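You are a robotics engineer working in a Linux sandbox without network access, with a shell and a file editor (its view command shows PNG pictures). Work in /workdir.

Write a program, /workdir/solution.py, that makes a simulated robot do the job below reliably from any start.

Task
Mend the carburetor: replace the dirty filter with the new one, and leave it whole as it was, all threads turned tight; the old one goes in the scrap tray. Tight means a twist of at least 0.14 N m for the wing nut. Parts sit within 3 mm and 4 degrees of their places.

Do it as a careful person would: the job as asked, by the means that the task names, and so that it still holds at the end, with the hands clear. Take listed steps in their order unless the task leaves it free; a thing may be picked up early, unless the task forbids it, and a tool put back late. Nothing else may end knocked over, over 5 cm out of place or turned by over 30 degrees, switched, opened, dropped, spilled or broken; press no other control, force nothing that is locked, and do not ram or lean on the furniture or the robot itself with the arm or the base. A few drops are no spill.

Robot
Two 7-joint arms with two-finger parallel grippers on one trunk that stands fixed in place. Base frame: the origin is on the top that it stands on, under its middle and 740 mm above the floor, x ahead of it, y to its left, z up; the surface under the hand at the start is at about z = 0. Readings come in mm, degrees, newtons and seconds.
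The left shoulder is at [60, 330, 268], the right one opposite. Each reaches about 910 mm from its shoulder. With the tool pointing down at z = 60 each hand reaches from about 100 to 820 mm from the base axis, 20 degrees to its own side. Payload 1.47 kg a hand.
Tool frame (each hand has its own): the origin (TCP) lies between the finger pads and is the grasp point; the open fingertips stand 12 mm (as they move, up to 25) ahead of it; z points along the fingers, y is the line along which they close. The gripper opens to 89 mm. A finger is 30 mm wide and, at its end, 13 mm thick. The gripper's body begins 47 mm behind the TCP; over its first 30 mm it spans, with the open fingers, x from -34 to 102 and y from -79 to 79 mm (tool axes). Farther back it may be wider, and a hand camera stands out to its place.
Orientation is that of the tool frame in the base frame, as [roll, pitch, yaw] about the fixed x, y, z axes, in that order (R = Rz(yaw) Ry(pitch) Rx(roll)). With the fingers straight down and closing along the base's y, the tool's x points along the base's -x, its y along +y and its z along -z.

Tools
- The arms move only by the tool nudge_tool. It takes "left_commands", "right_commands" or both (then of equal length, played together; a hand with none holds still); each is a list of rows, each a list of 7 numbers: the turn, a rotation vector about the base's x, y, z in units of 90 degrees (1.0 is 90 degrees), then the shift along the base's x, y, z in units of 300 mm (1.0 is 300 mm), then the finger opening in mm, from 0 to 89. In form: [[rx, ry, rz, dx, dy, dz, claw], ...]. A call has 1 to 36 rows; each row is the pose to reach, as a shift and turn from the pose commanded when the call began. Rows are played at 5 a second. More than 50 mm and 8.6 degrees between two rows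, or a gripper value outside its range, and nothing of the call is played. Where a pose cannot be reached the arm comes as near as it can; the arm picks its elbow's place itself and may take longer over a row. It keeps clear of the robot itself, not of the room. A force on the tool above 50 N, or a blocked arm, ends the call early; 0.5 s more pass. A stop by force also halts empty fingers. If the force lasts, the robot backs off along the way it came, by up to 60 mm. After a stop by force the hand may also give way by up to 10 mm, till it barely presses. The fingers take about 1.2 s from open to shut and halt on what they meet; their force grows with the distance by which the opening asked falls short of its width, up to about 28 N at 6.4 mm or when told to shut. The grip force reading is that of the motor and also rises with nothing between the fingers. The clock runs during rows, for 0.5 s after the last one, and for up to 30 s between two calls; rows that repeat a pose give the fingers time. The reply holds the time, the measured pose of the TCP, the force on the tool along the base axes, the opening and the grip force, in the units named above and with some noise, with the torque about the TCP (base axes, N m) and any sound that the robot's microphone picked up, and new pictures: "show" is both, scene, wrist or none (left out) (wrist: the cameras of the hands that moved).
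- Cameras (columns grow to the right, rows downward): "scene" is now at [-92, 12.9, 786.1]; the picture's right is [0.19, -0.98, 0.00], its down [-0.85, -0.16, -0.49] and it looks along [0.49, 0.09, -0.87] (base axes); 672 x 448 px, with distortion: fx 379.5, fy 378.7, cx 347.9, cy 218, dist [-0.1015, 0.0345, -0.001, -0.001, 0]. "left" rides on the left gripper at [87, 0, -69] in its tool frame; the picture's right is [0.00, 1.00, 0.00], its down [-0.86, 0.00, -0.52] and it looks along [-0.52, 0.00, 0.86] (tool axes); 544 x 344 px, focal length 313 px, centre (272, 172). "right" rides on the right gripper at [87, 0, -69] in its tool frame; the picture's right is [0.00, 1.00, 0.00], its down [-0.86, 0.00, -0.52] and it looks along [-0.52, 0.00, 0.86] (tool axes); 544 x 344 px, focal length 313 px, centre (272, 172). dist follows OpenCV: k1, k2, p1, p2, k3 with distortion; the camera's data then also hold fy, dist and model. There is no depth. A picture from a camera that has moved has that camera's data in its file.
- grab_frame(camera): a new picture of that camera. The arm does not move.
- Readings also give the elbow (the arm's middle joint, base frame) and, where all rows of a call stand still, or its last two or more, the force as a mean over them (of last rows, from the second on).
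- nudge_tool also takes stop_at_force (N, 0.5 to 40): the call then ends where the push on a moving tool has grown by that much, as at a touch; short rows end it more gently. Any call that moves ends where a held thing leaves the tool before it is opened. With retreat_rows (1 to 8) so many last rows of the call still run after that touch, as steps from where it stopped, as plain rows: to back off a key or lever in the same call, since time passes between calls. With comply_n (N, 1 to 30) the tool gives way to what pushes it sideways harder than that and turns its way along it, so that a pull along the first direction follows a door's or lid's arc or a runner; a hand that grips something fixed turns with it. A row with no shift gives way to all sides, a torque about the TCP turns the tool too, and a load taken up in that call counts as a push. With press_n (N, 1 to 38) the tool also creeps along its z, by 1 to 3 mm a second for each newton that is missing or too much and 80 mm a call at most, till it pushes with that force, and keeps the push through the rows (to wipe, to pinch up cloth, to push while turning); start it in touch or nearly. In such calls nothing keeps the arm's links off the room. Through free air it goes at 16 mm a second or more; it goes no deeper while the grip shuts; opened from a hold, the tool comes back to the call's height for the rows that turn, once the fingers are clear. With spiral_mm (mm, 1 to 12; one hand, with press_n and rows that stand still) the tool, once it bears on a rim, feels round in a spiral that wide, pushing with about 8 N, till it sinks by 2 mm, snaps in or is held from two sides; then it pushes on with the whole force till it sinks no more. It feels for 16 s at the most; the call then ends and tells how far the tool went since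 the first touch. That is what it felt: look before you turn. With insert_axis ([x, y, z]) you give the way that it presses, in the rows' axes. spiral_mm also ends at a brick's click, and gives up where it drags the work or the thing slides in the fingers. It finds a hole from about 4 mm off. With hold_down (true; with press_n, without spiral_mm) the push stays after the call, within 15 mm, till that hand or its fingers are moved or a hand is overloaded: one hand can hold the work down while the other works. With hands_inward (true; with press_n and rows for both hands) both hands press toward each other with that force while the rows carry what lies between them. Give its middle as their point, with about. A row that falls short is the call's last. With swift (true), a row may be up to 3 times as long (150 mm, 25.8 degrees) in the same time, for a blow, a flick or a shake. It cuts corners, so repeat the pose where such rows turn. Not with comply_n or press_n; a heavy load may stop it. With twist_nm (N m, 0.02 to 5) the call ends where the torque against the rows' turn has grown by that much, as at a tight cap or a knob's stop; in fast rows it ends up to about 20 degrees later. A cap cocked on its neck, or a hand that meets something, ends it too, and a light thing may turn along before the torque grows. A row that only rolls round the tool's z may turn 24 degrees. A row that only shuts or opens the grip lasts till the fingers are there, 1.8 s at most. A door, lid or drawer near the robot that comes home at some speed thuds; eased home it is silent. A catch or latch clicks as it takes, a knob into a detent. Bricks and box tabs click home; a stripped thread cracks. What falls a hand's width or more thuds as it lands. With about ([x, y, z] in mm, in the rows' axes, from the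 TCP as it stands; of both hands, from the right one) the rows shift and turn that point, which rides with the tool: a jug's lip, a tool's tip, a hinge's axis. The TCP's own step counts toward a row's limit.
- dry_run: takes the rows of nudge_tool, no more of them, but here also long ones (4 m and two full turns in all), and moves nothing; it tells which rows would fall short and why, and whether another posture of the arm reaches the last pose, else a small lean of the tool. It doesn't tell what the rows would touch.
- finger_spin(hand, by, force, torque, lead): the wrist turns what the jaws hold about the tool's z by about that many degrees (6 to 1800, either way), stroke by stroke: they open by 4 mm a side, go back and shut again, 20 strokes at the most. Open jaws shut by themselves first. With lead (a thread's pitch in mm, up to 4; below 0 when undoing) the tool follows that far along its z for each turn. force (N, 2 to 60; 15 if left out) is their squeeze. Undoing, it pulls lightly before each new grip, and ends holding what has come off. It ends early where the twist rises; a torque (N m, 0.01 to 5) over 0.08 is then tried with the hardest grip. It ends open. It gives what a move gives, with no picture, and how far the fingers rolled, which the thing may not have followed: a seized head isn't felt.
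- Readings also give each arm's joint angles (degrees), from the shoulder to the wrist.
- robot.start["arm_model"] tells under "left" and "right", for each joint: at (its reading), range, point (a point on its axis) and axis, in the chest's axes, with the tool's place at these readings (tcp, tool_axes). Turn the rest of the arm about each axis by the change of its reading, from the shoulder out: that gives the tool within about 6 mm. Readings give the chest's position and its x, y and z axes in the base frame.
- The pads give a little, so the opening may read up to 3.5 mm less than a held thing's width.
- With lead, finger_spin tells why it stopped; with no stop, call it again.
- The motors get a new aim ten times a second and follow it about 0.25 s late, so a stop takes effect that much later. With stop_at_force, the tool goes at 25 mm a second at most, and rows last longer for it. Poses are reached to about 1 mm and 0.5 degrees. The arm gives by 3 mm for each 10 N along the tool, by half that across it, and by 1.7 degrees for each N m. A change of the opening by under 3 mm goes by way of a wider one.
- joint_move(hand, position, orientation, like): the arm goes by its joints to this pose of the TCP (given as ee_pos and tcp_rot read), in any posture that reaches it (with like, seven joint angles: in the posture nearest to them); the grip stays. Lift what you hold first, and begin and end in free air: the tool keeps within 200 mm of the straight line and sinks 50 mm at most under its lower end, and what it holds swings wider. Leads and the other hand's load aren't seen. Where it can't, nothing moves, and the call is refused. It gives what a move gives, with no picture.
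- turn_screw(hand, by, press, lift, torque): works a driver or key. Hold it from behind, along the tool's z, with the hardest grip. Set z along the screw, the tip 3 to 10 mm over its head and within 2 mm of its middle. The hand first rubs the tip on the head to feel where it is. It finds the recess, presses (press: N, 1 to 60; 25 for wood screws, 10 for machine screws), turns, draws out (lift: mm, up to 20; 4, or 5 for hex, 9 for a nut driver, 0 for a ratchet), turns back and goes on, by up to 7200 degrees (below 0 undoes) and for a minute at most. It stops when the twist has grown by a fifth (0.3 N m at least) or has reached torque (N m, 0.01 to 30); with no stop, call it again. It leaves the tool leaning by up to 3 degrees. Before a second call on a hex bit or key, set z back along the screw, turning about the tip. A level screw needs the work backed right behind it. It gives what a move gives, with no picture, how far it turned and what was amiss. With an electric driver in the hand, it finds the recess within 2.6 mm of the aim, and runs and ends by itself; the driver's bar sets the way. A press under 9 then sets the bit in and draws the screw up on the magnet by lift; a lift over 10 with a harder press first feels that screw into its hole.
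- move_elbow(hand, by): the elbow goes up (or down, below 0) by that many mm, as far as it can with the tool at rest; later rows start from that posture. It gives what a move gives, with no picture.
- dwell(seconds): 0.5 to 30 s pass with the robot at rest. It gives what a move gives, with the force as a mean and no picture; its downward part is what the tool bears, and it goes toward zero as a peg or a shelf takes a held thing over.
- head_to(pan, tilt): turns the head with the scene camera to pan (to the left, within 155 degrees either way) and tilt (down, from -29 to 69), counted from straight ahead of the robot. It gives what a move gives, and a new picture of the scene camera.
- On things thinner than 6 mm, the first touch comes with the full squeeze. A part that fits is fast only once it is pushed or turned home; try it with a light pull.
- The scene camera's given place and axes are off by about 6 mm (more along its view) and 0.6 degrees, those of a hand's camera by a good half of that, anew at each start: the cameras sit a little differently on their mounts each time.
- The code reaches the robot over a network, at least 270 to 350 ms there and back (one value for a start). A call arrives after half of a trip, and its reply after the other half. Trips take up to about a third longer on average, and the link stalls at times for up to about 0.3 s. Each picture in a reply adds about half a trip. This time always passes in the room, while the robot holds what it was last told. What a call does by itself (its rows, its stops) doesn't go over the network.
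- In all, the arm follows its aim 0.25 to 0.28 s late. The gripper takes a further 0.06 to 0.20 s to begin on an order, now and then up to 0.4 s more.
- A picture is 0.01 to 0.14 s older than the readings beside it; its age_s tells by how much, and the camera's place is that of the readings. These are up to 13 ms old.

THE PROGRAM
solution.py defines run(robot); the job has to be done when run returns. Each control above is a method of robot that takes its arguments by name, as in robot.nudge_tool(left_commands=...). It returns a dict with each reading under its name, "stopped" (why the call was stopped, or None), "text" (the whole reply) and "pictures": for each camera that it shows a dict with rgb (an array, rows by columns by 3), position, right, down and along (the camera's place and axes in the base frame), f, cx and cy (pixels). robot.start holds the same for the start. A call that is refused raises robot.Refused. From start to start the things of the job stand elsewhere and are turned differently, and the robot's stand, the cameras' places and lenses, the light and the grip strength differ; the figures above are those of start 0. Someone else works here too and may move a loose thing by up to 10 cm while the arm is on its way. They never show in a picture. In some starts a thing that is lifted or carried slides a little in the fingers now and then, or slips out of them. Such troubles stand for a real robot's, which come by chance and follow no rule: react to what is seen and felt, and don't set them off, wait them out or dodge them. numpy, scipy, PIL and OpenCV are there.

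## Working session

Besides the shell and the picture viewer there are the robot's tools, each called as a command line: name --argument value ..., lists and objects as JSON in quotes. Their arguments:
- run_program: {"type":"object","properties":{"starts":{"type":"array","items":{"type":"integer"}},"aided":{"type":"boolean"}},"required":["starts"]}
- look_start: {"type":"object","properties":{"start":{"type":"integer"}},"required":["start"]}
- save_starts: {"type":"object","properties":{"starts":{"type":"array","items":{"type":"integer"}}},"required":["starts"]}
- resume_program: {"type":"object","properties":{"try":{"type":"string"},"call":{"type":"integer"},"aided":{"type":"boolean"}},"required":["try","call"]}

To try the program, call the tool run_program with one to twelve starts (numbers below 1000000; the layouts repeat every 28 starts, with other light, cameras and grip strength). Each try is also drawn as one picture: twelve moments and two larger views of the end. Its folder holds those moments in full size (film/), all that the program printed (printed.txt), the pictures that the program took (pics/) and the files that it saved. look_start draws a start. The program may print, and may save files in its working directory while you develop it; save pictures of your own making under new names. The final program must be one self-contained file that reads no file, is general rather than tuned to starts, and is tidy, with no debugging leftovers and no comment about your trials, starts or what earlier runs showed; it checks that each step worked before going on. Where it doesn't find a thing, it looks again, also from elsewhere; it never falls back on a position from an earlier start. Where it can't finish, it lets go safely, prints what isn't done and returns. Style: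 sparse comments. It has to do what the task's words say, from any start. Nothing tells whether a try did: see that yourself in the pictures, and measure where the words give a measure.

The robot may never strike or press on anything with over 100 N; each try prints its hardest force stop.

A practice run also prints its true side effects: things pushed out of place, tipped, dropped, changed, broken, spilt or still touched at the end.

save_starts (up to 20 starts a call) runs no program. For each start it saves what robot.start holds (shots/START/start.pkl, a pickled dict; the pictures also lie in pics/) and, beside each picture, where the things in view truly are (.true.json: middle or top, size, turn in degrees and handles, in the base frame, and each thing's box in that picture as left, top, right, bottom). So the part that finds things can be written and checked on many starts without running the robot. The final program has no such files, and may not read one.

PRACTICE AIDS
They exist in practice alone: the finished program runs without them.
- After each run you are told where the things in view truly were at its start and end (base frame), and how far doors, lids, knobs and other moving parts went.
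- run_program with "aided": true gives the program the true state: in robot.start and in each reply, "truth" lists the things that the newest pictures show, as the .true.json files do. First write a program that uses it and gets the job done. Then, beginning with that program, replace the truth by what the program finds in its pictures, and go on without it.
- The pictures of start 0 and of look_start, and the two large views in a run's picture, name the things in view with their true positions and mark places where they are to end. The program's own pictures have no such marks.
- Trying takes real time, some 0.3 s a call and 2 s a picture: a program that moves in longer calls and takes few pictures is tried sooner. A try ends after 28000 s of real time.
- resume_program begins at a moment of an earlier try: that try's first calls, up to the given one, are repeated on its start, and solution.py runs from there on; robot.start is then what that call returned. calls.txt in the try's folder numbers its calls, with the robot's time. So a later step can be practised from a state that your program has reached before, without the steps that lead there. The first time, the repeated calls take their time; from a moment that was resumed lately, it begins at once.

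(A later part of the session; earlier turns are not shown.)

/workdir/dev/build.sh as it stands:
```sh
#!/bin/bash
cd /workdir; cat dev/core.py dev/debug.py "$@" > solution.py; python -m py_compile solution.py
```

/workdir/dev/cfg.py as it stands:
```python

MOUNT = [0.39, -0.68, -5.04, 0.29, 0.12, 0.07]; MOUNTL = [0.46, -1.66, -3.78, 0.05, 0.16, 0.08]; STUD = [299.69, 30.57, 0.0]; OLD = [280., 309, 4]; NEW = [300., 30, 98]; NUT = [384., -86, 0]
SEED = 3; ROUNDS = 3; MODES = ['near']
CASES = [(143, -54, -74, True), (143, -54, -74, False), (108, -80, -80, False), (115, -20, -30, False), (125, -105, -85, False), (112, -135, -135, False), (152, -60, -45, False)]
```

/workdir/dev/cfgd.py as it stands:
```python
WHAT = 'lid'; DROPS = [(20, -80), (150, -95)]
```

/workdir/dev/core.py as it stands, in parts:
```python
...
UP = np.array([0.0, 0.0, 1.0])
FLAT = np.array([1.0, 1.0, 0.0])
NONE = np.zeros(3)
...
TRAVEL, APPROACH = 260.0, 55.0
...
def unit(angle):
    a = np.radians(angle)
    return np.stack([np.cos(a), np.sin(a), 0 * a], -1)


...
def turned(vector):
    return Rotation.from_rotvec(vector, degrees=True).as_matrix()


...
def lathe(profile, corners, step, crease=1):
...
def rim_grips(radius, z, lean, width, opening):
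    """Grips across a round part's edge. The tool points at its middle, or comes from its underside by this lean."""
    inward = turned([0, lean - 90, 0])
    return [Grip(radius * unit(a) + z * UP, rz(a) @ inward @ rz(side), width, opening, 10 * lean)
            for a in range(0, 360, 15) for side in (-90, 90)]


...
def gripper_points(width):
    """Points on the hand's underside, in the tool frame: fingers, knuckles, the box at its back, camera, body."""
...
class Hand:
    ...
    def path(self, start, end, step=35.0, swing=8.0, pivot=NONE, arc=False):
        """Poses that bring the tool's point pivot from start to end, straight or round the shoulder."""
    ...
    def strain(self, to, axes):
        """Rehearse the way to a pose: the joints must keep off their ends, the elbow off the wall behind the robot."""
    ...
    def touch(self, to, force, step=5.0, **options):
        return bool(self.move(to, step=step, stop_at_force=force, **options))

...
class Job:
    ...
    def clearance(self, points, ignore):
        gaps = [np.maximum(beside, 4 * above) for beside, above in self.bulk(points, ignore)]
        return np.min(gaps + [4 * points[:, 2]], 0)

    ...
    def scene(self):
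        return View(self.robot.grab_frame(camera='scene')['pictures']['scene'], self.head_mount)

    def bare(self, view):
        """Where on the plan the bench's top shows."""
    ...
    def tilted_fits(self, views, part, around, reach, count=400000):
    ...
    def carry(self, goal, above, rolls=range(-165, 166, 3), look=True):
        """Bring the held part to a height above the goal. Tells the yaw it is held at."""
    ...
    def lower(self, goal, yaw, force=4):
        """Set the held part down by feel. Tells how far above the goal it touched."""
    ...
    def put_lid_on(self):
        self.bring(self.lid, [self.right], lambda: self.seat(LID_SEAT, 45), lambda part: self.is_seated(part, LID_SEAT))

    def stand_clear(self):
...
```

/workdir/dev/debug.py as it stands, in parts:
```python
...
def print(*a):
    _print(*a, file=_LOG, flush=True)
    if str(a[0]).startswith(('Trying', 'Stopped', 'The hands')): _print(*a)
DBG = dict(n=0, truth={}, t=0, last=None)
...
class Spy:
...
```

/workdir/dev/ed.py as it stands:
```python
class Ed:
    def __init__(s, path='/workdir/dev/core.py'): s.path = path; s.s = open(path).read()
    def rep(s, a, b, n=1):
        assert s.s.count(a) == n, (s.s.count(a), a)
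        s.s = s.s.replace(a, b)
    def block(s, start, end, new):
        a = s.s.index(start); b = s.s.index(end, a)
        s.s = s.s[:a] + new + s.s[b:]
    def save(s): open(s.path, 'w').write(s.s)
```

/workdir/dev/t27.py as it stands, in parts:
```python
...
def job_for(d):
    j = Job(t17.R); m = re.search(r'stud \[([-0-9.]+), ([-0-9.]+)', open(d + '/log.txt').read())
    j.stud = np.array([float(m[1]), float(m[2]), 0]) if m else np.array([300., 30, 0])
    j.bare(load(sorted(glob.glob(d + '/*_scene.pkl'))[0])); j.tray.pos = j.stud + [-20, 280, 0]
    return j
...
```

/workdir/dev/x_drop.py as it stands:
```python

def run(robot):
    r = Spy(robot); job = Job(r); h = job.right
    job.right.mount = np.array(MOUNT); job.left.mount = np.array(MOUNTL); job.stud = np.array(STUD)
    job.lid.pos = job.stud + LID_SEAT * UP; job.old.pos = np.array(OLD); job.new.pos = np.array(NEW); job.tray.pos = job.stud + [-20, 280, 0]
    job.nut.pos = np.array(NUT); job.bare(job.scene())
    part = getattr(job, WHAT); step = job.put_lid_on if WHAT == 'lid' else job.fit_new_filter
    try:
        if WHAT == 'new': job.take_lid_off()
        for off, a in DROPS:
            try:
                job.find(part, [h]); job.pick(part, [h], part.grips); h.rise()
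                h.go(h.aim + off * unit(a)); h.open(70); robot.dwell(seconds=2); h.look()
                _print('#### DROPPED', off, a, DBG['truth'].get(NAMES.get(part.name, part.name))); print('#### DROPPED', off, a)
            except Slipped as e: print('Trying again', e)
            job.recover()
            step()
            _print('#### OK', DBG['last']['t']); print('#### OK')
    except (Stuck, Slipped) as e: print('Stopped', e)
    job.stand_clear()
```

View /workdir/dev/v.png

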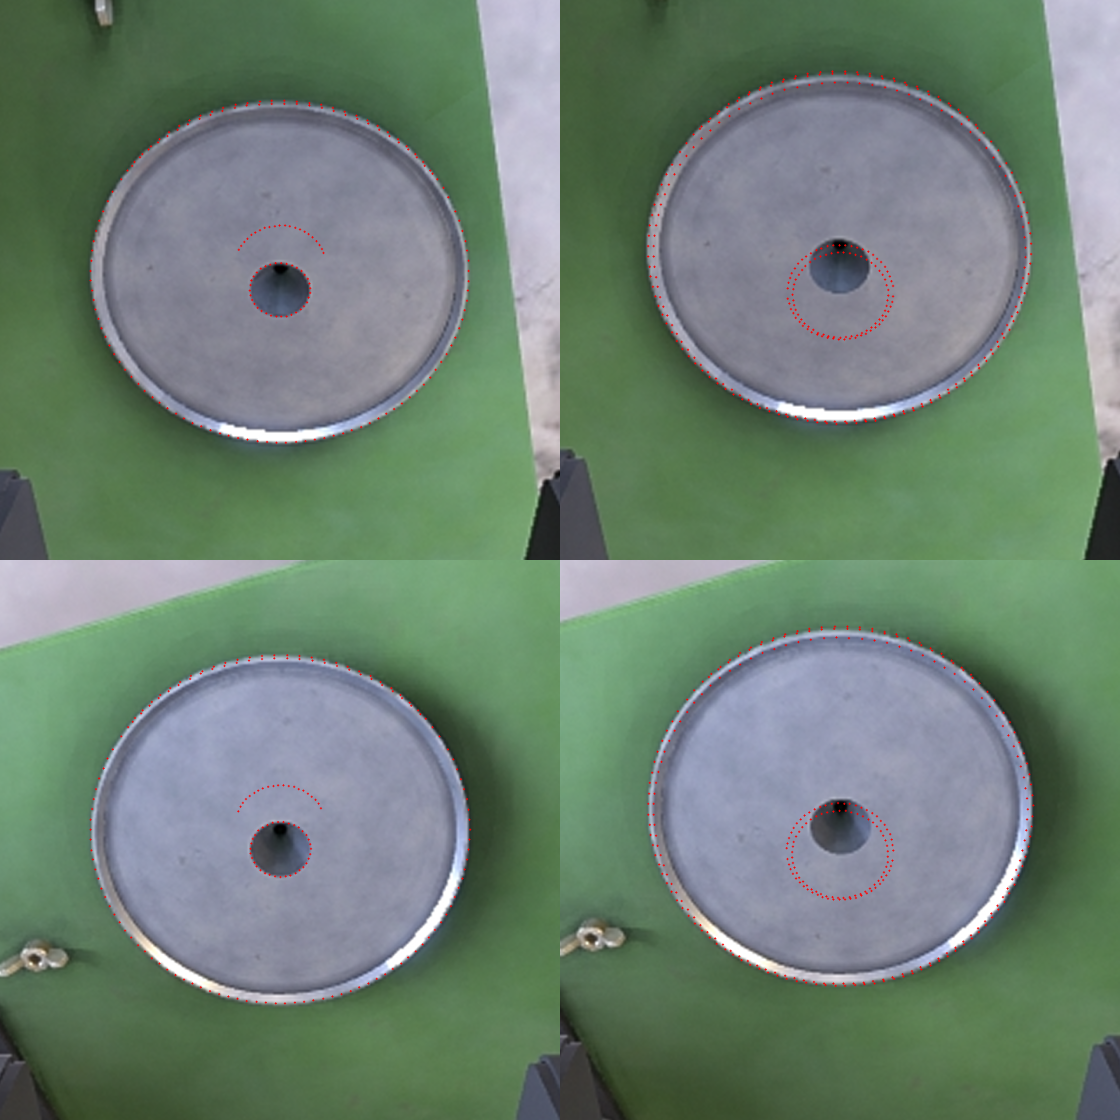

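```bash
cd /workdir; cat > /tmp/e.py <<'E'
import sys; sys.path.insert(0,'/workdir/dev')
from ed import Ed
e = Ed()
e.rep("""    profile = [(0, 5), (14, 5), (81, 5), (83, 0), (86, 0), (86, 5), (83.1, 7.3), (24, 15), (22.5, 28.6), (20.2, 31),
               (0, 31)]
""", """    profile = [(0, 5), (14, 5), (80.5, 0), (86, 0), (86, 5), (83.1, 7.3), (24, 15), (22.5, 28.6), (20.2, 31), (0, 31)]
""")
e.rep("[lathe(profile, (4, 5, 6), 5), lathe(profile, (1, 8, 9), 2.5)]", "[lathe(profile, (2, 3, 4, 5), 5), lathe(profile, (1, 7, 8), 2.5)]")
e.rep("""            fits += self.tilted_fits(views, part, around, reach)
        return sorted(fits, key=lambda fit: -fit.score)""", """            fits += self.tilted_fits(views, part, around, reach)
        return sorted(fits, key=lambda fit: -fit.score * fit.edges)""")
e.save()
E
python /tmp/e.py; python dev/t27.py lid 049:5:15 046:3:5 047:8:17 2>&1 | cut -c1-230
```

```text
049_start100/005_scene.pkl [419.0, -231.0, 16.0] 180 d261 4.6s err8 z27 t178 e0.92 c1.00 s1.00 sc0.35 | err9 z25 t177 e0.92 c1.00 s1.00 sc0.35 | err8 z25 t177 e0.92 c1.00 s1.00 sc0.35
049_start100/006_right.pkl [419.0, -231.0, 16.0] 180 d87 5.1s err1 z31 t178 e0.92 c1.00 s1.00 sc0.32 | err1 z31 t178 e0.92 c1.00 s1.00 sc0.32 | err1 z31 t178 e0.92 c1.00 s1.00 sc0.32
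049_start100/007_right.pkl [419.0, -231.0, 16.0] 180 d50 6.2s err2 z30 t179 e0.91 c1.00 s1.00 sc0.28 | err2 z30 t179 e0.92 c1.00 s1.00 sc0.28 | err2 z29 t179 e0.91 c1.00 s1.00 sc0.28
049_start100/008_right.pkl [419.0, -231.0, 16.0] 180 d86 4.6s err2 z30 t179 e0.92 c1.00 s1.00 sc0.32 | err1 z31 t178 e0.92 c1.00 s1.00 sc0.32 | err2 z30 t178 e0.92 c1.00 s1.00 sc0.32
049_start100/009_right.pkl [419.0, -231.0, 16.0] 180 d102 4.9s err1 z31 t178 e0.92 c1.00 s1.00 sc0.33 | err1 z30 t178 e0.92 c1.00 s1.00 sc0.33 | err1 z30 t179 e0.91 c1.00 s1.00 sc0.33
049_start100/010_right.pkl [419.0, -231.0, 16.0] 180 d51 5.5s err2 z29 t175 e0.89 c1.00 s1.00 sc0.26 | err2 z29 t175 e0.89 c1.00 s1.00 sc0.25 | err2 z29 t175 e0.88 c1.00 s1.00 sc0.26
049_start100/011_right.pkl [419.0, -231.0, 16.0] 180 d89 5.0s err3 z29 t178 e0.92 c1.00 s1.00 sc0.32 | err2 z30 t178 e0.91 c1.00 s1.00 sc0.32 | err2 z30 t178 e0.91 c1.00 s1.00 sc0.32
049_start100/012_right.pkl [419.0, -231.0, 16.0] 180 d92 4.5s err1 z32 t177 e0.91 c1.00 s1.00 sc0.35 | err1 z32 t177 e0.91 c1.00 s1.00 sc0.34 | err2 z33 t177 e0.90 c1.00 s1.00 sc0.34
049_start100/013_right.pkl [419.0, -231.0, 16.0] 180 d52 5.2s err2 z29 t179 e0.92 c1.00 s1.00 sc0.29 | err2 z29 t179 e0.92 c1.00 s1.00 sc0.29 | err2 z29 t179 e0.92 c1.00 s1.00 sc0.29
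049_start100/014_right.pkl [419.0, -231.0, 16.0] 180 d92 4.4s err1 z32 t177 e0.90 c1.00 s1.00 sc0.35 | err1 z31 t178 e0.91 c1.00 s1.00 sc0.34 | err1 z31 t178 e0.90 c1.00 s1.00 sc0.34
049_start100/015_right.pkl [419.0, -231.0, 16.0] 180 d101 5.6s err2 z30 t179 e0.92 c1.00 s1.00 sc0.33 | err2 z30 t178 e0.91 c1.00 s1.00 sc0.33 | err1 z31 t178 e0.91 c1.00 s1.00 sc0.33
046_start100/003_right.pkl [360.0, -190.0, 16.0] 180 d352 5.6s err567 z37 t41 e0.52 c0.58 s0.53 sc0.07 | err465 z143 t0 e0.72 c0.65 s0.17 sc0.03 | err465 z143 t0 e0.70 c0.66 s0.17 sc0.03
046_start100/004_right.pkl [360.0, -190.0, 16.0] 180 d334 6.4s err522 z42 t139 e0.57 c0.30 s0.75 sc0.09 | err503 z59 t137 e0.56 c0.33 s0.72 sc0.08 | err511 z42 t139 e0.54 c0.32 s0.78 sc0.08
046_start100/005_right.pkl [360.0, -190.0, 16.0] 180 d190 6.2s err6 z26 t178 e0.88 c1.00 s0.83 sc0.25 | err360 z55 t56 e0.62 c0.00 s0.75 sc0.04 | err304 z143 t0 e0.41 c0.40 s0.47 sc0.04
047_start100/008_right.pkl [310.0, -84.0, 86.0] 70 d172 5.7s err125 z0 t0 e0.47 c0.85 s0.39 sc0.05 | err94 z0 t0 e0.41 c0.82 s0.39 sc0.04 | err347 z0 t0 e0.33 c0.22 s0.25 sc0.03
047_start100/009_right.pkl [310.0, -84.0, 86.0] 70 d113 6.0s err2 z79 t70 e0.88 c0.75 s0.92 sc0.14 | err96 z0 t0 e0.45 c0.86 s0.47 sc0.06 | err103 z0 t0 e0.42 c0.46 s0.47 sc0.04
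047_start100/010_right.pkl [310.0, -84.0, 86.0] 70 d146 7.8s err327 z88 t20 e0.71 c0.07 s0.36 sc0.09 | err308 z79 t63 e0.75 c0.03 s0.39 sc0.08 | err316 z89 t107 e0.70 c0.04 s0.42 sc0.08
047_start100/011_right.pkl [310.0, -84.0, 86.0] 70 d263 7.1s err249 z143 t0 e0.71 c0.00 s0.22 sc0.02 | err263 z143 t0 e0.18 c0.70 s0.58 sc0.03 | err263 z143 t0 e0.17 c0.69 s0.58 sc0.03
047_start100/012_scene.pkl [310.0, -84.0, 86.0] 70 d114 5.7s err517 z0 t0 e0.45 c0.87 s1.00 sc0.16 | err375 z0 t0 e0.34 c0.90 s1.00 sc0.15 | err693 z0 t0 e0.28 c0.83 s1.00 sc0.14
047_start100/013_right.pkl [310.0, -84.0, 86.0] 70 d102 7.4s err195 z143 t0 e0.28 c0.97 s0.47 sc0.04 | err223 z143 t0 e0.21 c1.00 s0.50 sc0.05 | err259 z143 t0 e0.12 c0.98 s0.64 sc0.05
047_start100/014_right.pkl [310.0, -84.0, 86.0] 70 d117 7.8s err75 z27 t36 e0.71 c0.97 s0.69 sc0.11 | err75 z0 t0 e0.52 c0.73 s0.31 sc0.05 | err187 z143 t0 e0.53 c0.80 s0.14 sc0.03
047_start100/015_right.pkl [310.0, -84.0, 86.0] 70 d481 7.2s err351 z93 t31 e0.65 c0.03 s0.47 sc0.11 | err351 z91 t56 e0.54 c0.03 s0.22 sc0.09 | err369 z0 t0 e0.57 c0.09 s0.31 sc0.05
047_start100/016_right.pkl [310.0, -84.0, 86.0] 70 d449 5.7s err365 z101 t43 e0.63 c0.06 s0.47 sc0.11 | err369 z117 t125 e0.60 c0.01 s0.47 sc0.09 | err501 z0 t0 e0.38 c0.91 s0.69 sc0.10
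047_start100/017_right.pkl [310.0, -84.0, 86.0] 70 d462 5.8s err358 z91 t58 e0.62 c0.03 s0.19 sc0.09 | err413 z46 t23 e0.74 c0.02 s0.31 sc0.06 | err497 z0 t0 e0.48 c0.78 s0.56 sc0.09
```

```bash
cd /workdir; sed -i 's/^def run(robot):$/ATTEMPTS = 6\ndef run(robot):/' dev/x_drop.py; bash dev/build.sh dev/cfg.py dev/cfgd.py dev/x_drop.py
```

```text
(no output)
```

resume_program --try "033_start100" --call 199 --aided true

```text
start 100: the program ran to its end; ended at 545 s after 72 calls; force stops 0; side effects: none; picture: runs/050_start100/film.png
truly, at the start (base frame, mm): new filter middle [368.0, -196.0, 25.0], turned -109.0 degrees; air cleaner top middle [300.0, 30.0, 159.0], turned 90.0 degrees; wing nut middle [300.0, 30.0, 184.0], turned 90.0 degrees; dirty filter middle [300.0, 30.0, 123.0], turned 90.0 degrees; air scrap top [280.0, 310.0, 4.0], turned 90.0 degrees
truly, at the end (base frame, mm): new filter middle [300.0, 31.0, 123.0], turned -112.0 degrees; air cleaner top middle [300.0, 30.0, 159.0], turned 108.0 degrees; wing nut middle [384.0, -86.0, 10.0], turned -94.0 degrees; dirty filter middle [280.0, 310.0, 29.0], turned -2.0 degrees; air scrap top [280.0, 310.0, 4.0], turned 90.0 degrees
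#### DROPPED 20 -80 {'name': 'air cleaner top', 'centre': [324.0, -44.0, 158.0], 'size': [172.0, 172.0, 31.0], 'yaw': 94.0, 'tilt': 25, 'foot_top_z': [100.0, 217.0]}
#### OK 483.6
#### DROPPED 150 -95 {'name': 'air cleaner top', 'centre': [273.0, -135.0, 16.0], 'size': [172.0, 172.0, 31.0], 'yaw': 103.0, 'tilt': 0, 'foot_top_z': [0.0, 31.0]}
#### OK 539.2
```

```bash
cd /workdir; grep -n 'dwell' runs/049_start100/calls.txt runs/047_start100/calls.txt runs/046_start100/calls.txt | cut -c1-160; head -3 runs/049_start100/calls.txt | cut -c1-200; cat > dev/x_lid.py <<'E'

ATTEMPTS = 6
def run(robot):
    r = Spy(robot); job = Job(r); h = job.right
    job.right.mount = np.array(MOUNT); job.left.mount = np.array(MOUNTL); job.stud = np.array(STUD)
    job.lid.pos = job.stud + [0, -20, 220]; job.old.pos = np.array(OLD); job.new.pos = np.array(NEW); job.tray.pos = job.stud + [-20, 280, 0]
    job.nut.pos = np.array(NUT); job.bare(job.scene()); job.left.parked = True
    try:
        job.put_lid_on()
        _print('#### OK', DBG['last']['t']); print('#### OK')
    except (Stuck, Slipped) as e: print('Stopped', e)
    job.stand_clear()
E
bash dev/build.sh dev/cfg.py dev/x_lid.py
```

```text
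runs/049_start100/calls.txt:212:212 427.1 s dwell
runs/047_start100/calls.txt:212:212 426.5 s dwell
runs/047_start100/calls.txt:229:229 454.0 s dwell
runs/046_start100/calls.txt:212:212 426.5 s dwell
1 2.9 s joint_move
2 5.5 s joint_move
3 5.8 s grab_frame
```

resume_program --try "049_start100" --call 213 --aided true

```text
start 100: the program ran to its end; ended at 556 s after 44 calls; force stops 0; side effects: none; picture: runs/051_start100/film.png
truly, at the start (base frame, mm): new filter middle [368.0, -196.0, 25.0], turned -109.0 degrees; air cleaner top middle [300.0, 30.0, 159.0], turned 90.0 degrees; wing nut middle [300.0, 30.0, 184.0], turned 90.0 degrees; dirty filter middle [300.0, 30.0, 123.0], turned 90.0 degrees; air scrap top [280.0, 310.0, 4.0], turned 90.0 degrees
truly, at the end (base frame, mm): new filter middle [301.0, 29.0, 123.0], turned -110.0 degrees; air cleaner top middle [373.0, -389.0, 16.0], turned -69.0 degrees; wing nut middle [384.0, -86.0, 10.0], turned -94.0 degrees; dirty filter middle [280.0, 310.0, 29.0], turned -2.0 degrees; air scrap top [280.0, 310.0, 4.0], turned 90.0 degrees
Trying again: the lid touched nothing.
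Stopped the hand cannot get clear
```

resume_program --try "047_start100" --call 230 --aided true

```text
start 100: the program ran to its end; ended at 808 s after 65 calls; force stops 0; side effects: none; picture: runs/052_start100/film.png
truly, at the start (base frame, mm): new filter middle [368.0, -196.0, 25.0], turned -109.0 degrees; air cleaner top middle [300.0, 30.0, 159.0], turned 90.0 degrees; wing nut middle [300.0, 30.0, 184.0], turned 90.0 degrees; dirty filter middle [300.0, 30.0, 123.0], turned 90.0 degrees; air scrap top [280.0, 310.0, 4.0], turned 90.0 degrees
truly, at the end (base frame, mm): new filter middle [301.0, 32.0, 123.0], turned -110.0 degrees; air cleaner top middle [361.0, -57.0, 89.0], turned 50.0 degrees; dirty filter middle [280.0, 310.0, 29.0], turned -2.0 degrees; air scrap top [280.0, 310.0, 4.0], turned 90.0 degrees
Trying again: the lid is out of reach.
Trying again: the lid is out of reach.
Trying again: the lid is out of reach.
Trying again: the lid is out of reach.
Trying again: the lid is out of reach.
Trying again: the lid is out of reach.
Stopped the lid will not go to its place
```

```bash
cd /workdir; grep -v 'pred' runs/051_start100/log.txt | cut -c1-210 | sed -n 1,70p
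```

```text
  pic 0 scene
  . r nudge 2  [303.4, -3.8, 259.8] a-255 l0 w 80.4 F [-0.3 -0.2  0.5] Mz -0.02 j3 21 j7 124 el 31 t 429.8
  pic 1 right
  search lid [ 90.7 345.1  14.8] t161 e0.61 c0.63 s0.81 sc0.12 | [127.4 287.8  37.5] t139 e0.53 c0.30 s0.83 sc0.09 | [219.3 208.8  65.5] t62 e0.89 c0.00 s0.36 sc0.04 8.0s
  . r nudge 3  [304.0, -3.6, 320.7] a-255 l0 w 80.4 F [0.1 0.8 0. ] Mz 0.0 j3 21 j7 123 el 27 t 439.6
  . r joint 0  [396.5, -565.7, 379.9] a-105 l0 w 80.4 F [ 0.4 -0.6 -0.2] Mz 0.0 j3 -47 j7 -97 el 16 t 444.9
  pic 2 scene
  search lid [ 417.8 -224.7   25.9] t178 e0.91 c1.00 s1.00 sc0.35 | [ 418.4 -225.1   24.9] t177 e0.91 c1.00 s1.00 sc0.35 | [ 419.3 -225.4   23.8] t177 e0.91 c1.00 s1.00 sc0.35 5.2s
  . r nudge 13  [430.0, -177.0, 259.9] a-105 l0 w 80.4 F [-0.5  0.4  0.2] Mz 0.01 j3 -14 j7 -50 el 48 t 454.1
  pic 3 right
  search lid [ 417.8 -230.3   30.9] t178 e0.92 c1.00 s1.00 sc0.32 | [ 417.5 -230.5   30. ] t178 e0.92 c1.00 s1.00 sc0.32 | [ 417.7 -230.4   30.4] t178 e0.92 c1.00 s1.00 sc0.32 6.1s
settle False lid None yaw 0 tilt 0.0 e0.92 c1.00 s1.00 TRUE [419.0, -231.0, 16.0] yaw -61.0 tilt 180 err [-419.  231.  -16.]
  . r nudge 13  [463.4, -242.3, 260.5] a-195 l0 w 80.4 F [0.1 0.6 0.9] Mz -0.02 j3 -13 j7 30 el 54 t 464.3
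  pic 4 right
  search lid [ 417.7 -230.8   29.5] t179 e0.92 c1.00 s1.00 sc0.32 | [ 417.7 -230.7   29.4] t179 e0.92 c1.00 s1.00 sc0.32 | [ 417.7 -230.8   29.5] t178 e0.92 c1.00 s1.00 sc0.32 11.1s
settle True lid [ 417.8 -230.7   29.6] yaw -145 tilt 178.7 e0.92 c1.00 s1.00 TRUE [419.0, -231.0, 16.0] yaw -61.0 tilt 180 err [-0.9  0.5 -1.9]
find  lid [ 417.8 -230.7   29.6] yaw -145 tilt 178.7 e0.92 c1.00 s1.00 TRUE [419.0, -231.0, 16.0] yaw -61.0 tilt 180 err [-0.9  0.5 -1.9]
  . r nudge 9  [465.9, -126.6, 260.3] a-206 l49 w 59.9 F [ 0.1 -1.   0.6] Mz 0.02 j3 -2 j7 61 el 217 t 478.9
  . r nudge 7  [467.2, -127.5, 84.4] a-206 l49 w 59.9 F [0.2 0.  0.2] Mz 0.02 j3 -2 j7 69 el 242 t 481.1
  pic 5 right
track 1.3 lid [ 419.1 -230.3   29.6] yaw -145 tilt 178.7 e0.75 c1.00 s1.00 TRUE [419.0, -231.0, 16.0] yaw -61.0 tilt 180 err [ 0.4  0.9 -1.9]
  . r nudge 2  [462.7, -136.0, 74.9] a-206 l49 w 59.9 F [-1.2 -0.1  0.3] Mz 0.02 j3 -2 j7 69 el 243 t 483.1
  . r nudge 9 {'stop_at_force': 6} [450.0, -163.2, 48.6] a-206 l49 w 59.9 F [0.5 0.5 0. ] Mz -0.06 j3 -2 j7 70 el 242 t 485.7
  . r nudge 2  [450.4, -163.4, 50.3] a-206 l50 w 11.4 F [-0.2 -0.1  1.8] Mz 0.0 j3 -2 j7 70 el 241 t 487.9
  . r nudge 5  [454.9, -154.0, 59.0] a-206 l50 w 9.6 F [-1.4 -1.6  2.9] Mz 0.03 j3 -2 j7 70 el 245 t 489.8
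  pic 6 scene
free_spot [ 275. -180.    0.] lid [ 425.5 -218.1   11. ] yaw -36 tilt 111.7 e0.75 c1.00 s1.00 TRUE [420.0, -232.0, 21.0] yaw -58.0 tilt 166 err [ 11.7  26.9 -15.7]
  . r nudge 10  [455.5, -152.6, 369.9] a-206 l49 w 8.2 F [ 0.3  0.2 -0.9] Mz -0.02 j3 -4 j7 52 el 201 t 494.0
  . r nudge 20  [299.1, -247.0, 369.9] a-160 l62 w 8.2 F [-0.4  0.4 -2.3] Mz 0.02 j3 -36 j7 -26 el -41 t 498.9
  . r nudge 9  [298.8, -246.6, 103.3] a-160 l63 w 7.6 F [ 0.1 -1.3  2.2] Mz 0.07 j3 -45 j7 -73 el 143 t 501.5
  . r nudge 11 {'stop_at_force': 5} [299.2, -246.8, 55.3] a-160 l63 w 12.1 F [-0.7 -0.5  1.8] Mz 0.01 j3 -42 j7 -84 el 202 t 504.5
  . r nudge 13 {'stop_at_force': 4} [299.4, -246.0, 38.1] a-160 l63 w 13.5 F [ 1.2 -1.4  2.2] Mz -0.02 j3 -40 j7 -86 el 221 t 507.9
lower RAISED Slipped('the lid touched nothing')
lay_flat RAISED Slipped('the lid touched nothing')
Trying again: the lid touched nothing.
  . r nudge 8  [299.5, -246.4, 259.8] a-160 l62 w 7.8 F [ 0.3  0.6 -1.6] Mz 0.02 j3 -42 j7 -40 el -11 t 510.4
  pic 7 scene
free_spot [ 395. -435.    0.] lid [ 275.4 -180.2  211.8] yaw 47 tilt 0.2 e0.75 c1.00 s1.00 TRUE [276.0, -180.0, 192.0] yaw 43.0 tilt 54 err [-0.6 -0.1 35.3]
  . r nudge 5  [299.3, -246.6, 369.0] a-160 l62 w 7.8 F [ 0.  -0.2 -2.2] Mz 0.02 j3 -37 j7 -26 el -44 t 513.1
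  . r nudge 13  [362.8, -497.6, 370.3] a-207 l62 w 7.8 F [ 0.1  0.3 -2. ] Mz 0.02 j3 -62 j7 -22 el -28 t 516.5
  pic 8 right
check_hold RAISED Slipped('the lid sits badly in the hand')
  pic 9 scene
free_spot [ 400. -245.    0.] lid [ 394.4 -434.4  322.5] yaw 0 tilt 0.0 e0.23 c0.78 s0.83 TRUE [395.0, -434.0, 304.0] yaw -3.0 tilt 54 err [-0.6 -0.4 34. ]
  . r nudge 7  [387.9, -313.4, 369.3] a-190 l62 w 7.8 F [-0.3  0.5 -1.7] Mz -0.01 j3 -39 j7 -18 el -49 t 521.2
  . r nudge 9  [389.0, -314.8, 103.9] a-190 l62 w 7.8 F [ 0.1 -1.   2.2] Mz 0.0 j3 -53 j7 -68 el 163 t 523.8
  . r nudge 11 {'stop_at_force': 5} [387.3, -315.0, 55.4] a-190 l62 w 11.1 F [-0.1 -1.7  1.5] Mz -0.01 j3 -48 j7 -78 el 222 t 526.8
  . r nudge 13 {'stop_at_force': 4} [387.7, -314.8, 38.3] a-190 l62 w 11.9 F [-0.4 -1.5  1.7] Mz -0.03 j3 -46 j7 -80 el 240 t 530.2
lower RAISED Slipped('the lid touched nothing')
  . r nudge 8  [386.9, -315.3, 260.3] a-190 l62 w 7.3 F [-0.4  0.6 -2.2] Mz -0.02 j3 -47 j7 -32 el -18 t 532.7
  pic 10 scene
free_spot [ 395. -435.    0.] lid [ 399.3 -246.   212.2] yaw 17 tilt 0.3 e0.23 c0.78 s0.83 TRUE [396.0, -254.0, 181.0] yaw 9.0 tilt 64 err [ 3.3  8.1 46.7]
  . r nudge 5  [387.7, -315.3, 370.1] a-190 l62 w 7.3 F [ 0.6 -0.3 -3. ] Mz 0.01 j3 -40 j7 -16 el -52 t 535.5
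  . r nudge 7  [363.3, -498.7, 371.1] a-206 l62 w 7.3 F [ 0.3  0.3 -1.3] Mz -0.01 j3 -63 j7 -22 el -32 t 537.7
  . r nudge 9  [364.8, -497.8, 101.1] a-206 l62 w 8.4 F [-0.7 -1.1  1. ] Mz 0.02 j3 -118 j7 -46 el 11 t 540.3
  . r nudge 11 {'stop_at_force': 5} [363.8, -496.9, 55.1] a-206 l62 w 10.1 F [ 0.7 -0.5  0.4] Mz -0.01 j3 -124 j7 -47 el 10 t 543.4
  . r nudge 13 {'stop_at_force': 4} [363.3, -498.4, 38.0] a-206 l62 w 10.4 F [-0.9 -1.3  0.7] Mz 0.02 j3 -127 j7 -47 el 12 t 546.8
lower RAISED Slipped('the lid touched nothing')
  . r nudge 8  [363.6, -498.0, 260.3] a-206 l62 w 0.0 F [ 0.  -0.5 -0.1] Mz 0.0 j3 -74 j7 -40 el 21 t 549.7
     >> stopped in row 8 (right hand): the held thing left the tool; the commanded pose is now the measured one
recover RAISED Stuck('the hand cannot get clear')
Stopped the hand cannot get clear
  . r nudge 2  [363.6, -497.9, 260.2] a-206 l62 w 43.6 F [ 0.2  0.  -0.1] Mz -0.02 j3 -74 j7 -40 el 21 t 551.7
recover  lid [ 395.  -435.   212.2] yaw 0 tilt 0.3 e0.23 c0.78 s0.83 TRUE [373.0, -389.0, 16.0] yaw -69.0 tilt 180 err [ 22.  -45.9 211.7]
  . r nudge 3  [364.1, -497.5, 320.0] a-206 l62 w 43.6 F [-0.6 -0.5 -0.1] Mz 0.03 j3 -65 j7 -30 el -15 t 553.1
  . r joint 0  [396.3, -564.9, 380.4] a-105 l0 w 43.6 F [ 0.2 -0.5  0.5] Mz 0.04 j3 -47 j7 -97 el 16 t 555.5
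```

```bash
cd /workdir; grep -v '^  \. \|pred' runs/052_start100/log.txt | cut -c1-240 | sed -n 1,45p
```

```text
  pic 0 scene
  pic 1 right
  search lid [175.7 160.  143. ] t0 e0.43 c0.53 s0.42 sc0.04 | [348.4 111.1   0. ] t0 e0.40 c0.15 s0.31 sc0.02 | [310.1 131.3 143. ] t0 e0.42 c0.07 s0.31 sc0.02 7.8s
  pic 2 left
  search lid [245.1 278.9  13.6] t20 e0.68 c0.02 s0.28 sc0.08 | [321.7  23.8   0. ] t0 e0.64 c1.00 s0.22 sc0.08 | [251.7 281.3   0. ] t0 e0.63 c0.02 s0.28 sc0.07 6.4s
  pic 3 scene
  search lid [ 45.8 355.2   0. ] t0 e0.44 c0.87 s1.00 sc0.16 | [  58.  -347.4    0. ] t0 e0.33 c0.93 s1.00 sc0.14 | [-99.2 471.3   0. ] t0 e0.27 c0.83 s1.00 sc0.14 5.0s
  pic 4 scene
  search lid [ 57.4 359.    0. ] t0 e0.44 c0.94 s0.94 sc0.17 | [ 32.4 302.6 143. ] t0 e0.43 c0.85 s0.83 sc0.14 | [  56.8 -344.     0. ] t0 e0.39 c0.91 s1.00 sc0.15 4.4s
  pic 5 scene
  search lid [  51.9 -348.9    0. ] t0 e0.39 c0.92 s0.97 sc0.15 | [ 46.5 353.8   0. ] t0 e0.36 c0.90 s1.00 sc0.14 | [-98.  466.6   0. ] t0 e0.34 c0.85 s1.00 sc0.15 4.9s
  pic 6 scene
  search lid [ 47.7 356.9   0. ] t0 e0.42 c0.88 s1.00 sc0.16 | [  61.8 -346.     0. ] t0 e0.33 c0.93 s1.00 sc0.14 | [-95.9 470.4   0. ] t0 e0.29 c0.84 s1.00 sc0.14 5.0s
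  pic 7 right
  search lid [ 105.4 -198.   143. ] t0 e0.51 c1.00 s0.31 sc0.04 | [ 105.4 -198.   143. ] t0 e0.49 c1.00 s0.31 sc0.04 | [ 105.3 -198.   143. ] t0 e0.49 c1.00 s0.31 sc0.04 6.6s
  pic 8 right
  search lid [272.8  -6.6  88.6] t156 e0.67 c0.83 s0.36 sc0.08 | [250.3 -16.  102. ] t108 e0.70 c0.82 s0.31 sc0.08 | [285.2 -27.6  39.3] t137 e0.55 c0.59 s0.78 sc0.09 4.4s
  pic 9 right
  search lid [187.1  95.9 143. ] t0 e0.43 c0.10 s0.28 sc0.02 | [227.1 109.    0. ] t0 e0.20 c0.00 s0.58 sc0.02 | [229.8 109.3   0. ] t0 e0.20 c0.00 s0.58 sc0.02 6.4s
  pic 10 right
  search lid [481.4  -4.1 143. ] t0 e0.11 c1.00 s0.78 sc0.06 | [481.5 -95.  143. ] t0 e0.11 c1.00 s0.67 sc0.05 | [481.4 -22.1 143. ] t0 e0.11 c1.00 s0.72 sc0.05 6.7s
  pic 11 right
  search lid [254.3 165.3  56.5] t62 e0.93 c0.26 s0.92 sc0.08 | [249.2 213.1  41.5] t141 e0.73 c0.23 s0.64 sc0.09 | [251.2 210.6  45.2] t141 e0.74 c0.23 s0.61 sc0.09 6.9s
  pic 12 right
  search lid [325.8 277.2   0. ] t0 e0.77 c0.09 s0.36 sc0.06 | [418.4 241.9 143. ] t0 e0.18 c0.60 s0.69 sc0.04 | [484.9 281.7   0. ] t0 e0.18 c0.33 s1.00 sc0.04 7.1s
  pic 13 right
  search lid [  43.4 -347.8    0. ] t0 e0.32 c0.96 s0.67 sc0.11 | [258.8 -13.8 143. ] t0 e0.51 c0.86 s0.25 sc0.05 | [  82.4 -211.9  143. ] t0 e0.22 c0.29 s0.58 sc0.03 6.7s
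  pic 14 right
  search lid [ 479.6 -267.3  143. ] t0 e0.22 c1.00 s0.61 sc0.06 | [397.9 -83.3 143. ] t0 e0.18 c0.68 s0.86 sc0.05 | [479.9 -94.7 143. ] t0 e0.14 c1.00 s0.64 sc0.05 6.9s
  pic 15 right
  search lid [-36.2  -1.5   0. ] t0 e0.36 c0.73 s0.86 sc0.08 | [-14.  -32.8   0. ] t0 e0.26 c0.68 s0.89 sc0.08 | [-62.7 -32.    0. ] t0 e0.31 c0.67 s0.75 sc0.06 5.7s
  pic 16 right
  search lid [318.4 172.1  98.2] t128 e0.61 c0.00 s0.81 sc0.09 | [313.5 171.5  96.3] t128 e0.59 c0.00 s0.81 sc0.10 | [229.4 357.    0. ] t0 e0.77 c0.00 s0.28 sc0.07 6.4s
  pic 17 right
  search lid [353.3 271.6  89.2] t60 e0.68 c0.11 s0.44 sc0.11 | [353.3 271.6  89.1] t60 e0.68 c0.11 s0.44 sc0.11 | [359.  266.   95.5] t119 e0.68 c0.02 s0.42 sc0.10 6.7s
  pic 18 right
  search lid [  44.2 -348.6    0. ] t0 e0.34 c0.78 s0.89 sc0.10 | [  44.2 -348.6    0. ] t0 e0.34 c0.78 s0.89 sc0.10 | [  44.1 -348.6    0. ] t0 e0.34 c0.78 s0.89 sc0.10 5.1s
  pic 19 right
  search lid [334.3 -39.2  27.3] t18 e0.53 c0.82 s0.83 sc0.12 | [356.8 -57.9  68.8] t19 e0.48 c0.80 s0.67 sc0.11 | [386.1 -65.1  93.1] t103 e0.59 c0.79 s0.56 sc0.09 4.5s
  pic 20 right
  search lid [351.  -44.5  84.5] t76 e0.93 c0.65 s0.75 sc0.16 | [360.1 -53.4  91.4] t101 e0.62 c0.70 s0.72 sc0.11 | [341.7 -28.7  93.5] t20 e0.54 c0.77 s0.50 sc0.09 6.9s
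settle False lid None yaw 0 tilt 0.0 e0.94 c0.65 s0.75 TRUE [361.0, -57.0, 89.0] yaw 50.0 tilt 76 err [-361.   57.  -89.]
  pic 21 right
  search lid [350.6 -44.4  83. ] t77 e0.85 c0.76 s0.89 sc0.12 | [351.1 -44.8  85.9] t77 e0.70 c0.68 s0.89 sc0.11 | [358.6 -51.4  85. ] t102 e0.65 c0.85 s0.72 sc0.10 13.4s
settle True lid [350.8 -44.4  84. ] yaw 27 tilt 76.0 e0.85 c0.73 s0.85 TRUE [361.0, -57.0, 89.0] yaw 50.0 tilt 76 err [-0.6  1.  -1.2]
```

View /workdir/runs/051_start100/film.png

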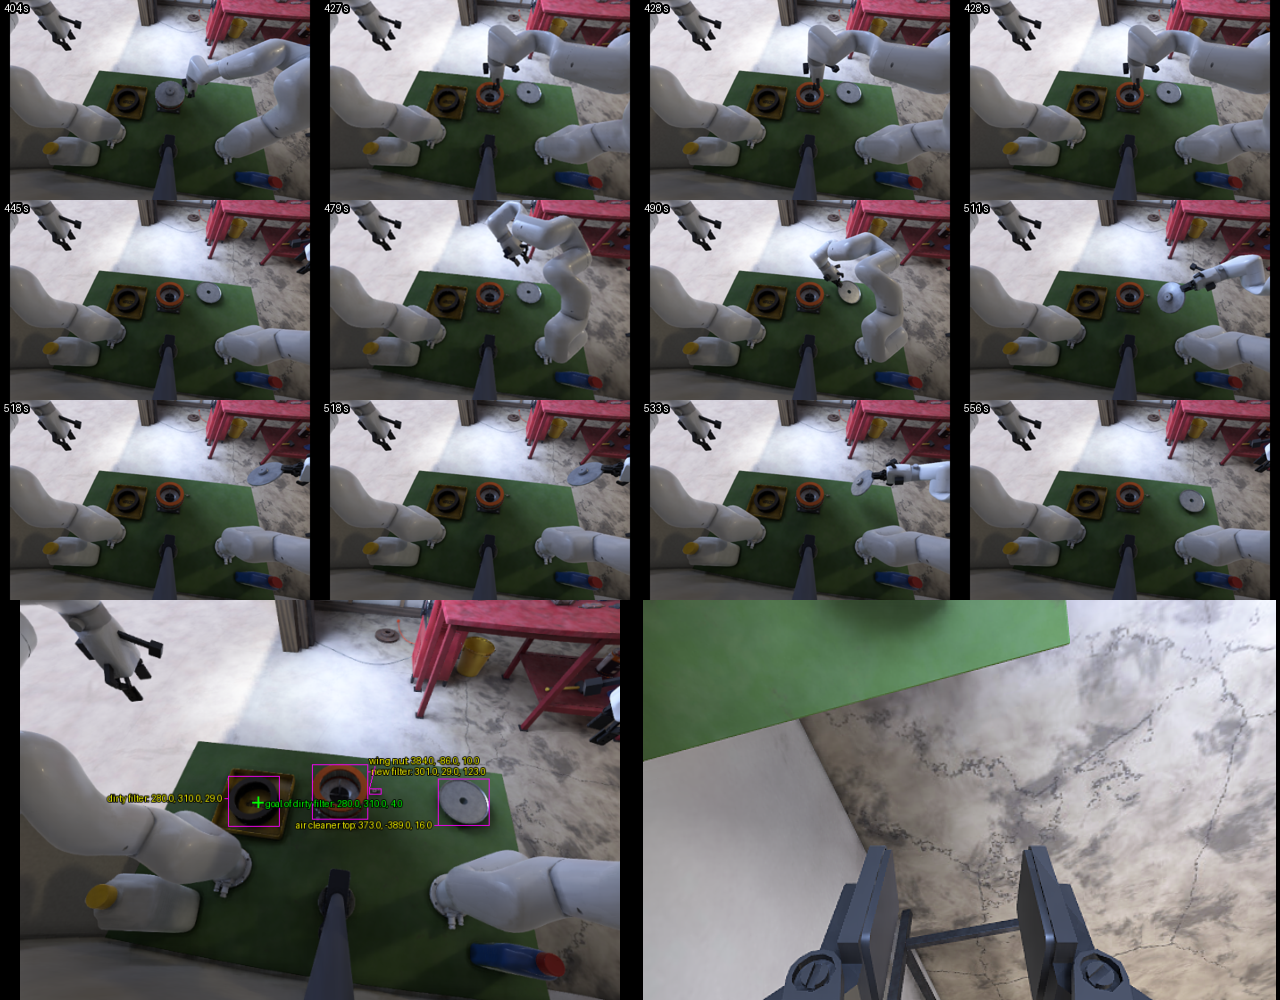

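```bash
cd /workdir; cat > dev/t29.py <<'E'
import sys; sys.path.insert(0,'/workdir/dev')
from t27 import *
j = job_for('/workdir/runs/052_start100')
j.new.pos = np.array([300.,30,98]); j.old.pos = np.array([280.,309,4]); j.nut.pos = np.array([384.,-86,0])
h = j.right
h.joints = np.array([25, -20, -48, 105, -15, 90, -96.]); h.aim = h.shoulder*FLAT + 410*unit(-35) + 380*UP; h.yaw=-105.; h.lean=NONE
for ang in (-55, -90, -125, -20, 180):
  for tilt, out, z in ((76, 90, 84), (70,100,81), (55, 120, 70), (104, 96, 84), (120, 130, 75)):
    lid = j.lid; lid.pos = j.stud + out*unit(ang) + z*UP; lid.turn = turned((tilt if tilt < 90 else -tilt)*unit(ang+90) * (1 if tilt < 90 else 1))
    if tilt > 90: lid.turn = turned(-tilt*unit(ang+90))
    res = []
    for name, grips in (('knob', lid.grips), ('rim', lid.edge_grips[:48]), ('rim86', rim_grips(88,4,0,7,30))):
        n1=n2=0; best=-99
        for g in grips:
            pos, axes = lid.pos + lid.turn @ g.point, lid.turn @ g.axes
            if axes[2,2] > -0.1: continue
            pts = pos + 2*UP + gripper_points(g.opening) @ axes.T
            gap = np.minimum(j.clearance(pts, lid), j.clearance(pts - APPROACH*axes[:,2], lid)).min()
            best = max(best, gap)
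            if gap > 3:
                n1+=1; n2 += np.isfinite(h.strain(pos, axes))
        res.append(f'{name} {n1}/{n2} gap{best:.0f}')
    print(ang, tilt, res, flush=True)
E
python dev/t29.py
```

```text
-55 76 ['knob 20/14 gap30', 'rim 0/0 gap-3', 'rim86 0/0 gap2']
-55 70 ['knob 24/19 gap35', 'rim 0/0 gap-5', 'rim86 1/0 gap4']
-55 55 ['knob 24/19 gap46', 'rim 1/0 gap9', 'rim86 3/0 gap17']
-55 104 ['knob 0/0 gap-99', 'rim 0/0 gap-2', 'rim86 0/0 gap-3']
-55 120 ['knob 0/0 gap-99', 'rim 2/0 gap6', 'rim86 4/0 gap13']
-90 76 ['knob 21/11 gap29', 'rim 0/0 gap-2', 'rim86 0/0 gap1']
-90 70 ['knob 24/15 gap37', 'rim 0/0 gap-6', 'rim86 0/0 gap1']
-90 55 ['knob 24/14 gap49', 'rim 1/1 gap6', 'rim86 2/2 gap14']
-90 104 ['knob 0/0 gap-99', 'rim 0/0 gap-0', 'rim86 0/0 gap-1']
-90 120 ['knob 0/0 gap-99', 'rim 1/1 gap9', 'rim86 4/4 gap17']
-125 76 ['knob 0/0 gap-55', 'rim 0/0 gap-3', 'rim86 0/0 gap-1']
-125 70 ['knob 0/0 gap-54', 'rim 0/0 gap-4', 'rim86 2/2 gap5']
-125 55 ['knob 0/0 gap-45', 'rim 0/0 gap2', 'rim86 2/2 gap10']
-125 104 ['knob 0/0 gap-99', 'rim 0/0 gap-2', 'rim86 0/0 gap-3']
-125 120 ['knob 0/0 gap-99', 'rim 1/1 gap12', 'rim86 5/5 gap21']
-20 76 ['knob 20/17 gap30', 'rim 0/0 gap-3', 'rim86 0/0 gap2']
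-20 70 ['knob 24/21 gap35', 'rim 0/0 gap-4', 'rim86 3/0 gap5']
-20 55 ['knob 24/21 gap46', 'rim 1/0 gap9', 'rim86 5/1 gap17']
-20 104 ['knob 0/0 gap-99', 'rim 0/0 gap-2', 'rim86 0/0 gap-3']
-20 120 ['knob 0/0 gap-99', 'rim 3/1 gap12', 'rim86 7/1 gap21']
180 76 ['knob 0/0 gap-48', 'rim 0/0 gap-2', 'rim86 0/0 gap1']
180 70 ['knob 0/0 gap-46', 'rim 0/0 gap-6', 'rim86 0/0 gap1']
180 55 ['knob 0/0 gap-44', 'rim 2/0 gap6', 'rim86 3/0 gap14']
180 104 ['knob 0/0 gap-99', 'rim 0/0 gap-0', 'rim86 0/0 gap-1']
180 120 ['knob 0/0 gap-99', 'rim 2/0 gap9', 'rim86 7/0 gap17']
```

```bash
cd /workdir; cat > /tmp/e.py <<'E'
import sys; sys.path.insert(0,'/workdir/dev')
from ed import Ed
e = Ed()
e.rep("rim_grips(80, 4, 0, 7, 44) + rim_grips(74, -18, 40, 7, 60)", "rim_grips(92, 4, 0, 7, 32) + rim_grips(74, -18, 40, 7, 60)")
e.rep("axes[2, 2] < -0.4:", "axes[2, 2] < -0.15:")
e.rep("hand.pos + (part.radius - 6) * z, up, NONE)", "hand.pos + part.radius * z, up, NONE)")
e.rep("""    def lower(self, goal, yaw, force=4):""", """    def lower(self, goal, yaw, force=4, firm=True):""")
e.rep("""            if not hand.touch(pos - 10 * UP, force, 1.5):
""", """            if not hand.touch(pos - 10 * UP, force, 1.5) and firm:
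""")
e.rep("""        if self.lower(spot, self.carry(spot, 55, look=look, **options)) > 12 and look:""",
      """        if self.lower(spot, self.carry(spot, 55, look=look, **options), firm=look) > 12 and look:""")
e.save()
E
python /tmp/e.py;  bash dev/build.sh dev/cfg.py dev/x_lid.py
```

```text
(no output)
```

resume_program --try "049_start100" --call 213 --aided true

```text
start 100: the program ran to its end; ended at 554 s after 48 calls; force stops 0; side effects: none; picture: runs/053_start100/film.png
truly, at the start (base frame, mm): new filter middle [368.0, -196.0, 25.0], turned -109.0 degrees; air cleaner top middle [300.0, 30.0, 159.0], turned 90.0 degrees; wing nut middle [300.0, 30.0, 184.0], turned 90.0 degrees; dirty filter middle [300.0, 30.0, 123.0], turned 90.0 degrees; air scrap top [280.0, 310.0, 4.0], turned 90.0 degrees
truly, at the end (base frame, mm): new filter middle [301.0, 30.0, 123.0], turned -110.0 degrees; air cleaner top middle [300.0, 30.0, 159.0], turned -5.0 degrees; wing nut middle [384.0, -86.0, 10.0], turned -94.0 degrees; dirty filter middle [280.0, 310.0, 29.0], turned -2.0 degrees; air scrap top [280.0, 310.0, 4.0], turned 90.0 degrees
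#### OK 549.5
```

resume_program --try "047_start100" --call 230 --aided true

```text
start 100: the program ran to its end; ended at 694 s after 59 calls; force stops 0; side effects: none; picture: runs/054_start100/film.png
truly, at the start (base frame, mm): new filter middle [368.0, -196.0, 25.0], turned -109.0 degrees; air cleaner top middle [300.0, 30.0, 159.0], turned 90.0 degrees; wing nut middle [300.0, 30.0, 184.0], turned 90.0 degrees; dirty filter middle [300.0, 30.0, 123.0], turned 90.0 degrees; air scrap top [280.0, 310.0, 4.0], turned 90.0 degrees
truly, at the end (base frame, mm): new filter middle [300.0, 31.0, 123.0], turned -110.0 degrees; air cleaner top middle [301.0, 31.0, 159.0], turned 63.0 degrees; wing nut middle [386.0, -88.0, 10.0], turned -108.0 degrees; dirty filter middle [280.0, 310.0, 29.0], turned -2.0 degrees; air scrap top [280.0, 310.0, 4.0], turned 90.0 degrees
#### OK 688.7
```

```bash
cd /workdir; cp dev/core.py dev/core_v7.py; echo "WHAT = 'lid'; DROPS = [(25, -85), (135, -80), (60, -100), (100, -70), (35, -60), (120, -110), (80, -90), (145, -60)]" > dev/cfgd.py; bash dev/build.sh dev/cfg.py dev/cfgd.py dev/x_drop.py
```

```text
(no output)
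```

resume_program --try "033_start100" --call 199 --aided true

```text
start 100: the program ran to its end; ended at 2559 s after 589 calls; force stops 0; side effects: air lid was dropped, not set down; picture: runs/055_start100/film.png
truly, at the start (base frame, mm): new filter middle [368.0, -196.0, 25.0], turned -109.0 degrees; air cleaner top middle [300.0, 30.0, 159.0], turned 90.0 degrees; wing nut middle [300.0, 30.0, 184.0], turned 90.0 degrees; dirty filter middle [300.0, 30.0, 123.0], turned 90.0 degrees; air scrap top [280.0, 310.0, 4.0], turned 90.0 degrees
truly, at the end (base frame, mm): new filter middle [301.0, 32.0, 123.0], turned -112.0 degrees; air cleaner top middle [397.0, -260.0, 16.0], turned -26.0 degrees; dirty filter middle [280.0, 310.0, 29.0], turned -2.0 degrees; air scrap top [280.0, 310.0, 4.0], turned 90.0 degrees
#### DROPPED 25 -85 {'name': 'air cleaner top', 'centre': [284.0, -85.0, 86.0], 'size': [172.0, 172.0, 31.0], 'yaw': 131.0, 'tilt': 67, 'foot_top_z': [-24.0, 195.0]}
Trying again: the lid is out of reach.
Trying again: the lid is out of reach.
#### OK 684.2
#### DROPPED 135 -80 {'name': 'air cleaner top', 'centre': [319.0, -192.0, 16.0], 'size': [172.0, 172.0, 31.0], 'yaw': -134.0, 'tilt': 180, 'foot_top_z': [0.0, 31.0]}
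#### OK 811.8
#### DROPPED 60 -100 {'name': 'air cleaner top', 'centre': [258.0, -217.0, 16.0], 'size': [172.0, 172.0, 31.0], 'yaw': 57.0, 'tilt': 180, 'foot_top_z': [0.0, 31.0]}
#### OK 942.5
#### DROPPED 100 -70 {'name': 'air cleaner top', 'centre': [331.0, -307.0, 16.0], 'size': [172.0, 172.0, 31.0], 'yaw': -153.0, 'tilt': 180, 'foot_top_z': [0.0, 31.0]}
#### OK 1085.0
#### DROPPED 35 -60 {'name': 'air cleaner top', 'centre': [347.0, -73.0, 86.0], 'size': [172.0, 172.0, 31.0], 'yaw': 15.0, 'tilt': 68, 'foot_top_z': [-24.0, 196.0]}
Trying again: stopped in row 21 (left hand): the arm was blocked (forearm on something outside); the commanded pose is now the measured one.
Trying again: stopped in row 15 (right hand): the arm was blocked; the commanded pose is now the measured one.
Trying again: the lid is no longer there.
Trying again: the lid is no longer there.
#### OK 1630.9
#### DROPPED 120 -110 {'name': 'air cleaner top', 'centre': [271.0, -75.0, 87.0], 'size': [172.0, 172.0, 31.0], 'yaw': -57.0, 'tilt': 72, 'foot_top_z': [-25.0, 199.0]}
Trying again: the lid is no longer there.
Trying again: stopped in row 16 (right hand): the arm was blocked; the commanded pose is now the measured one.
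Trying again: stopped in row 15 (right hand): the arm was blocked (forearm on something outside); the commanded pose is now the measured one.
Trying again: the lid is no longer there.
Trying again: the lid is out of reach.
Stopped the lid will not go to its place
```

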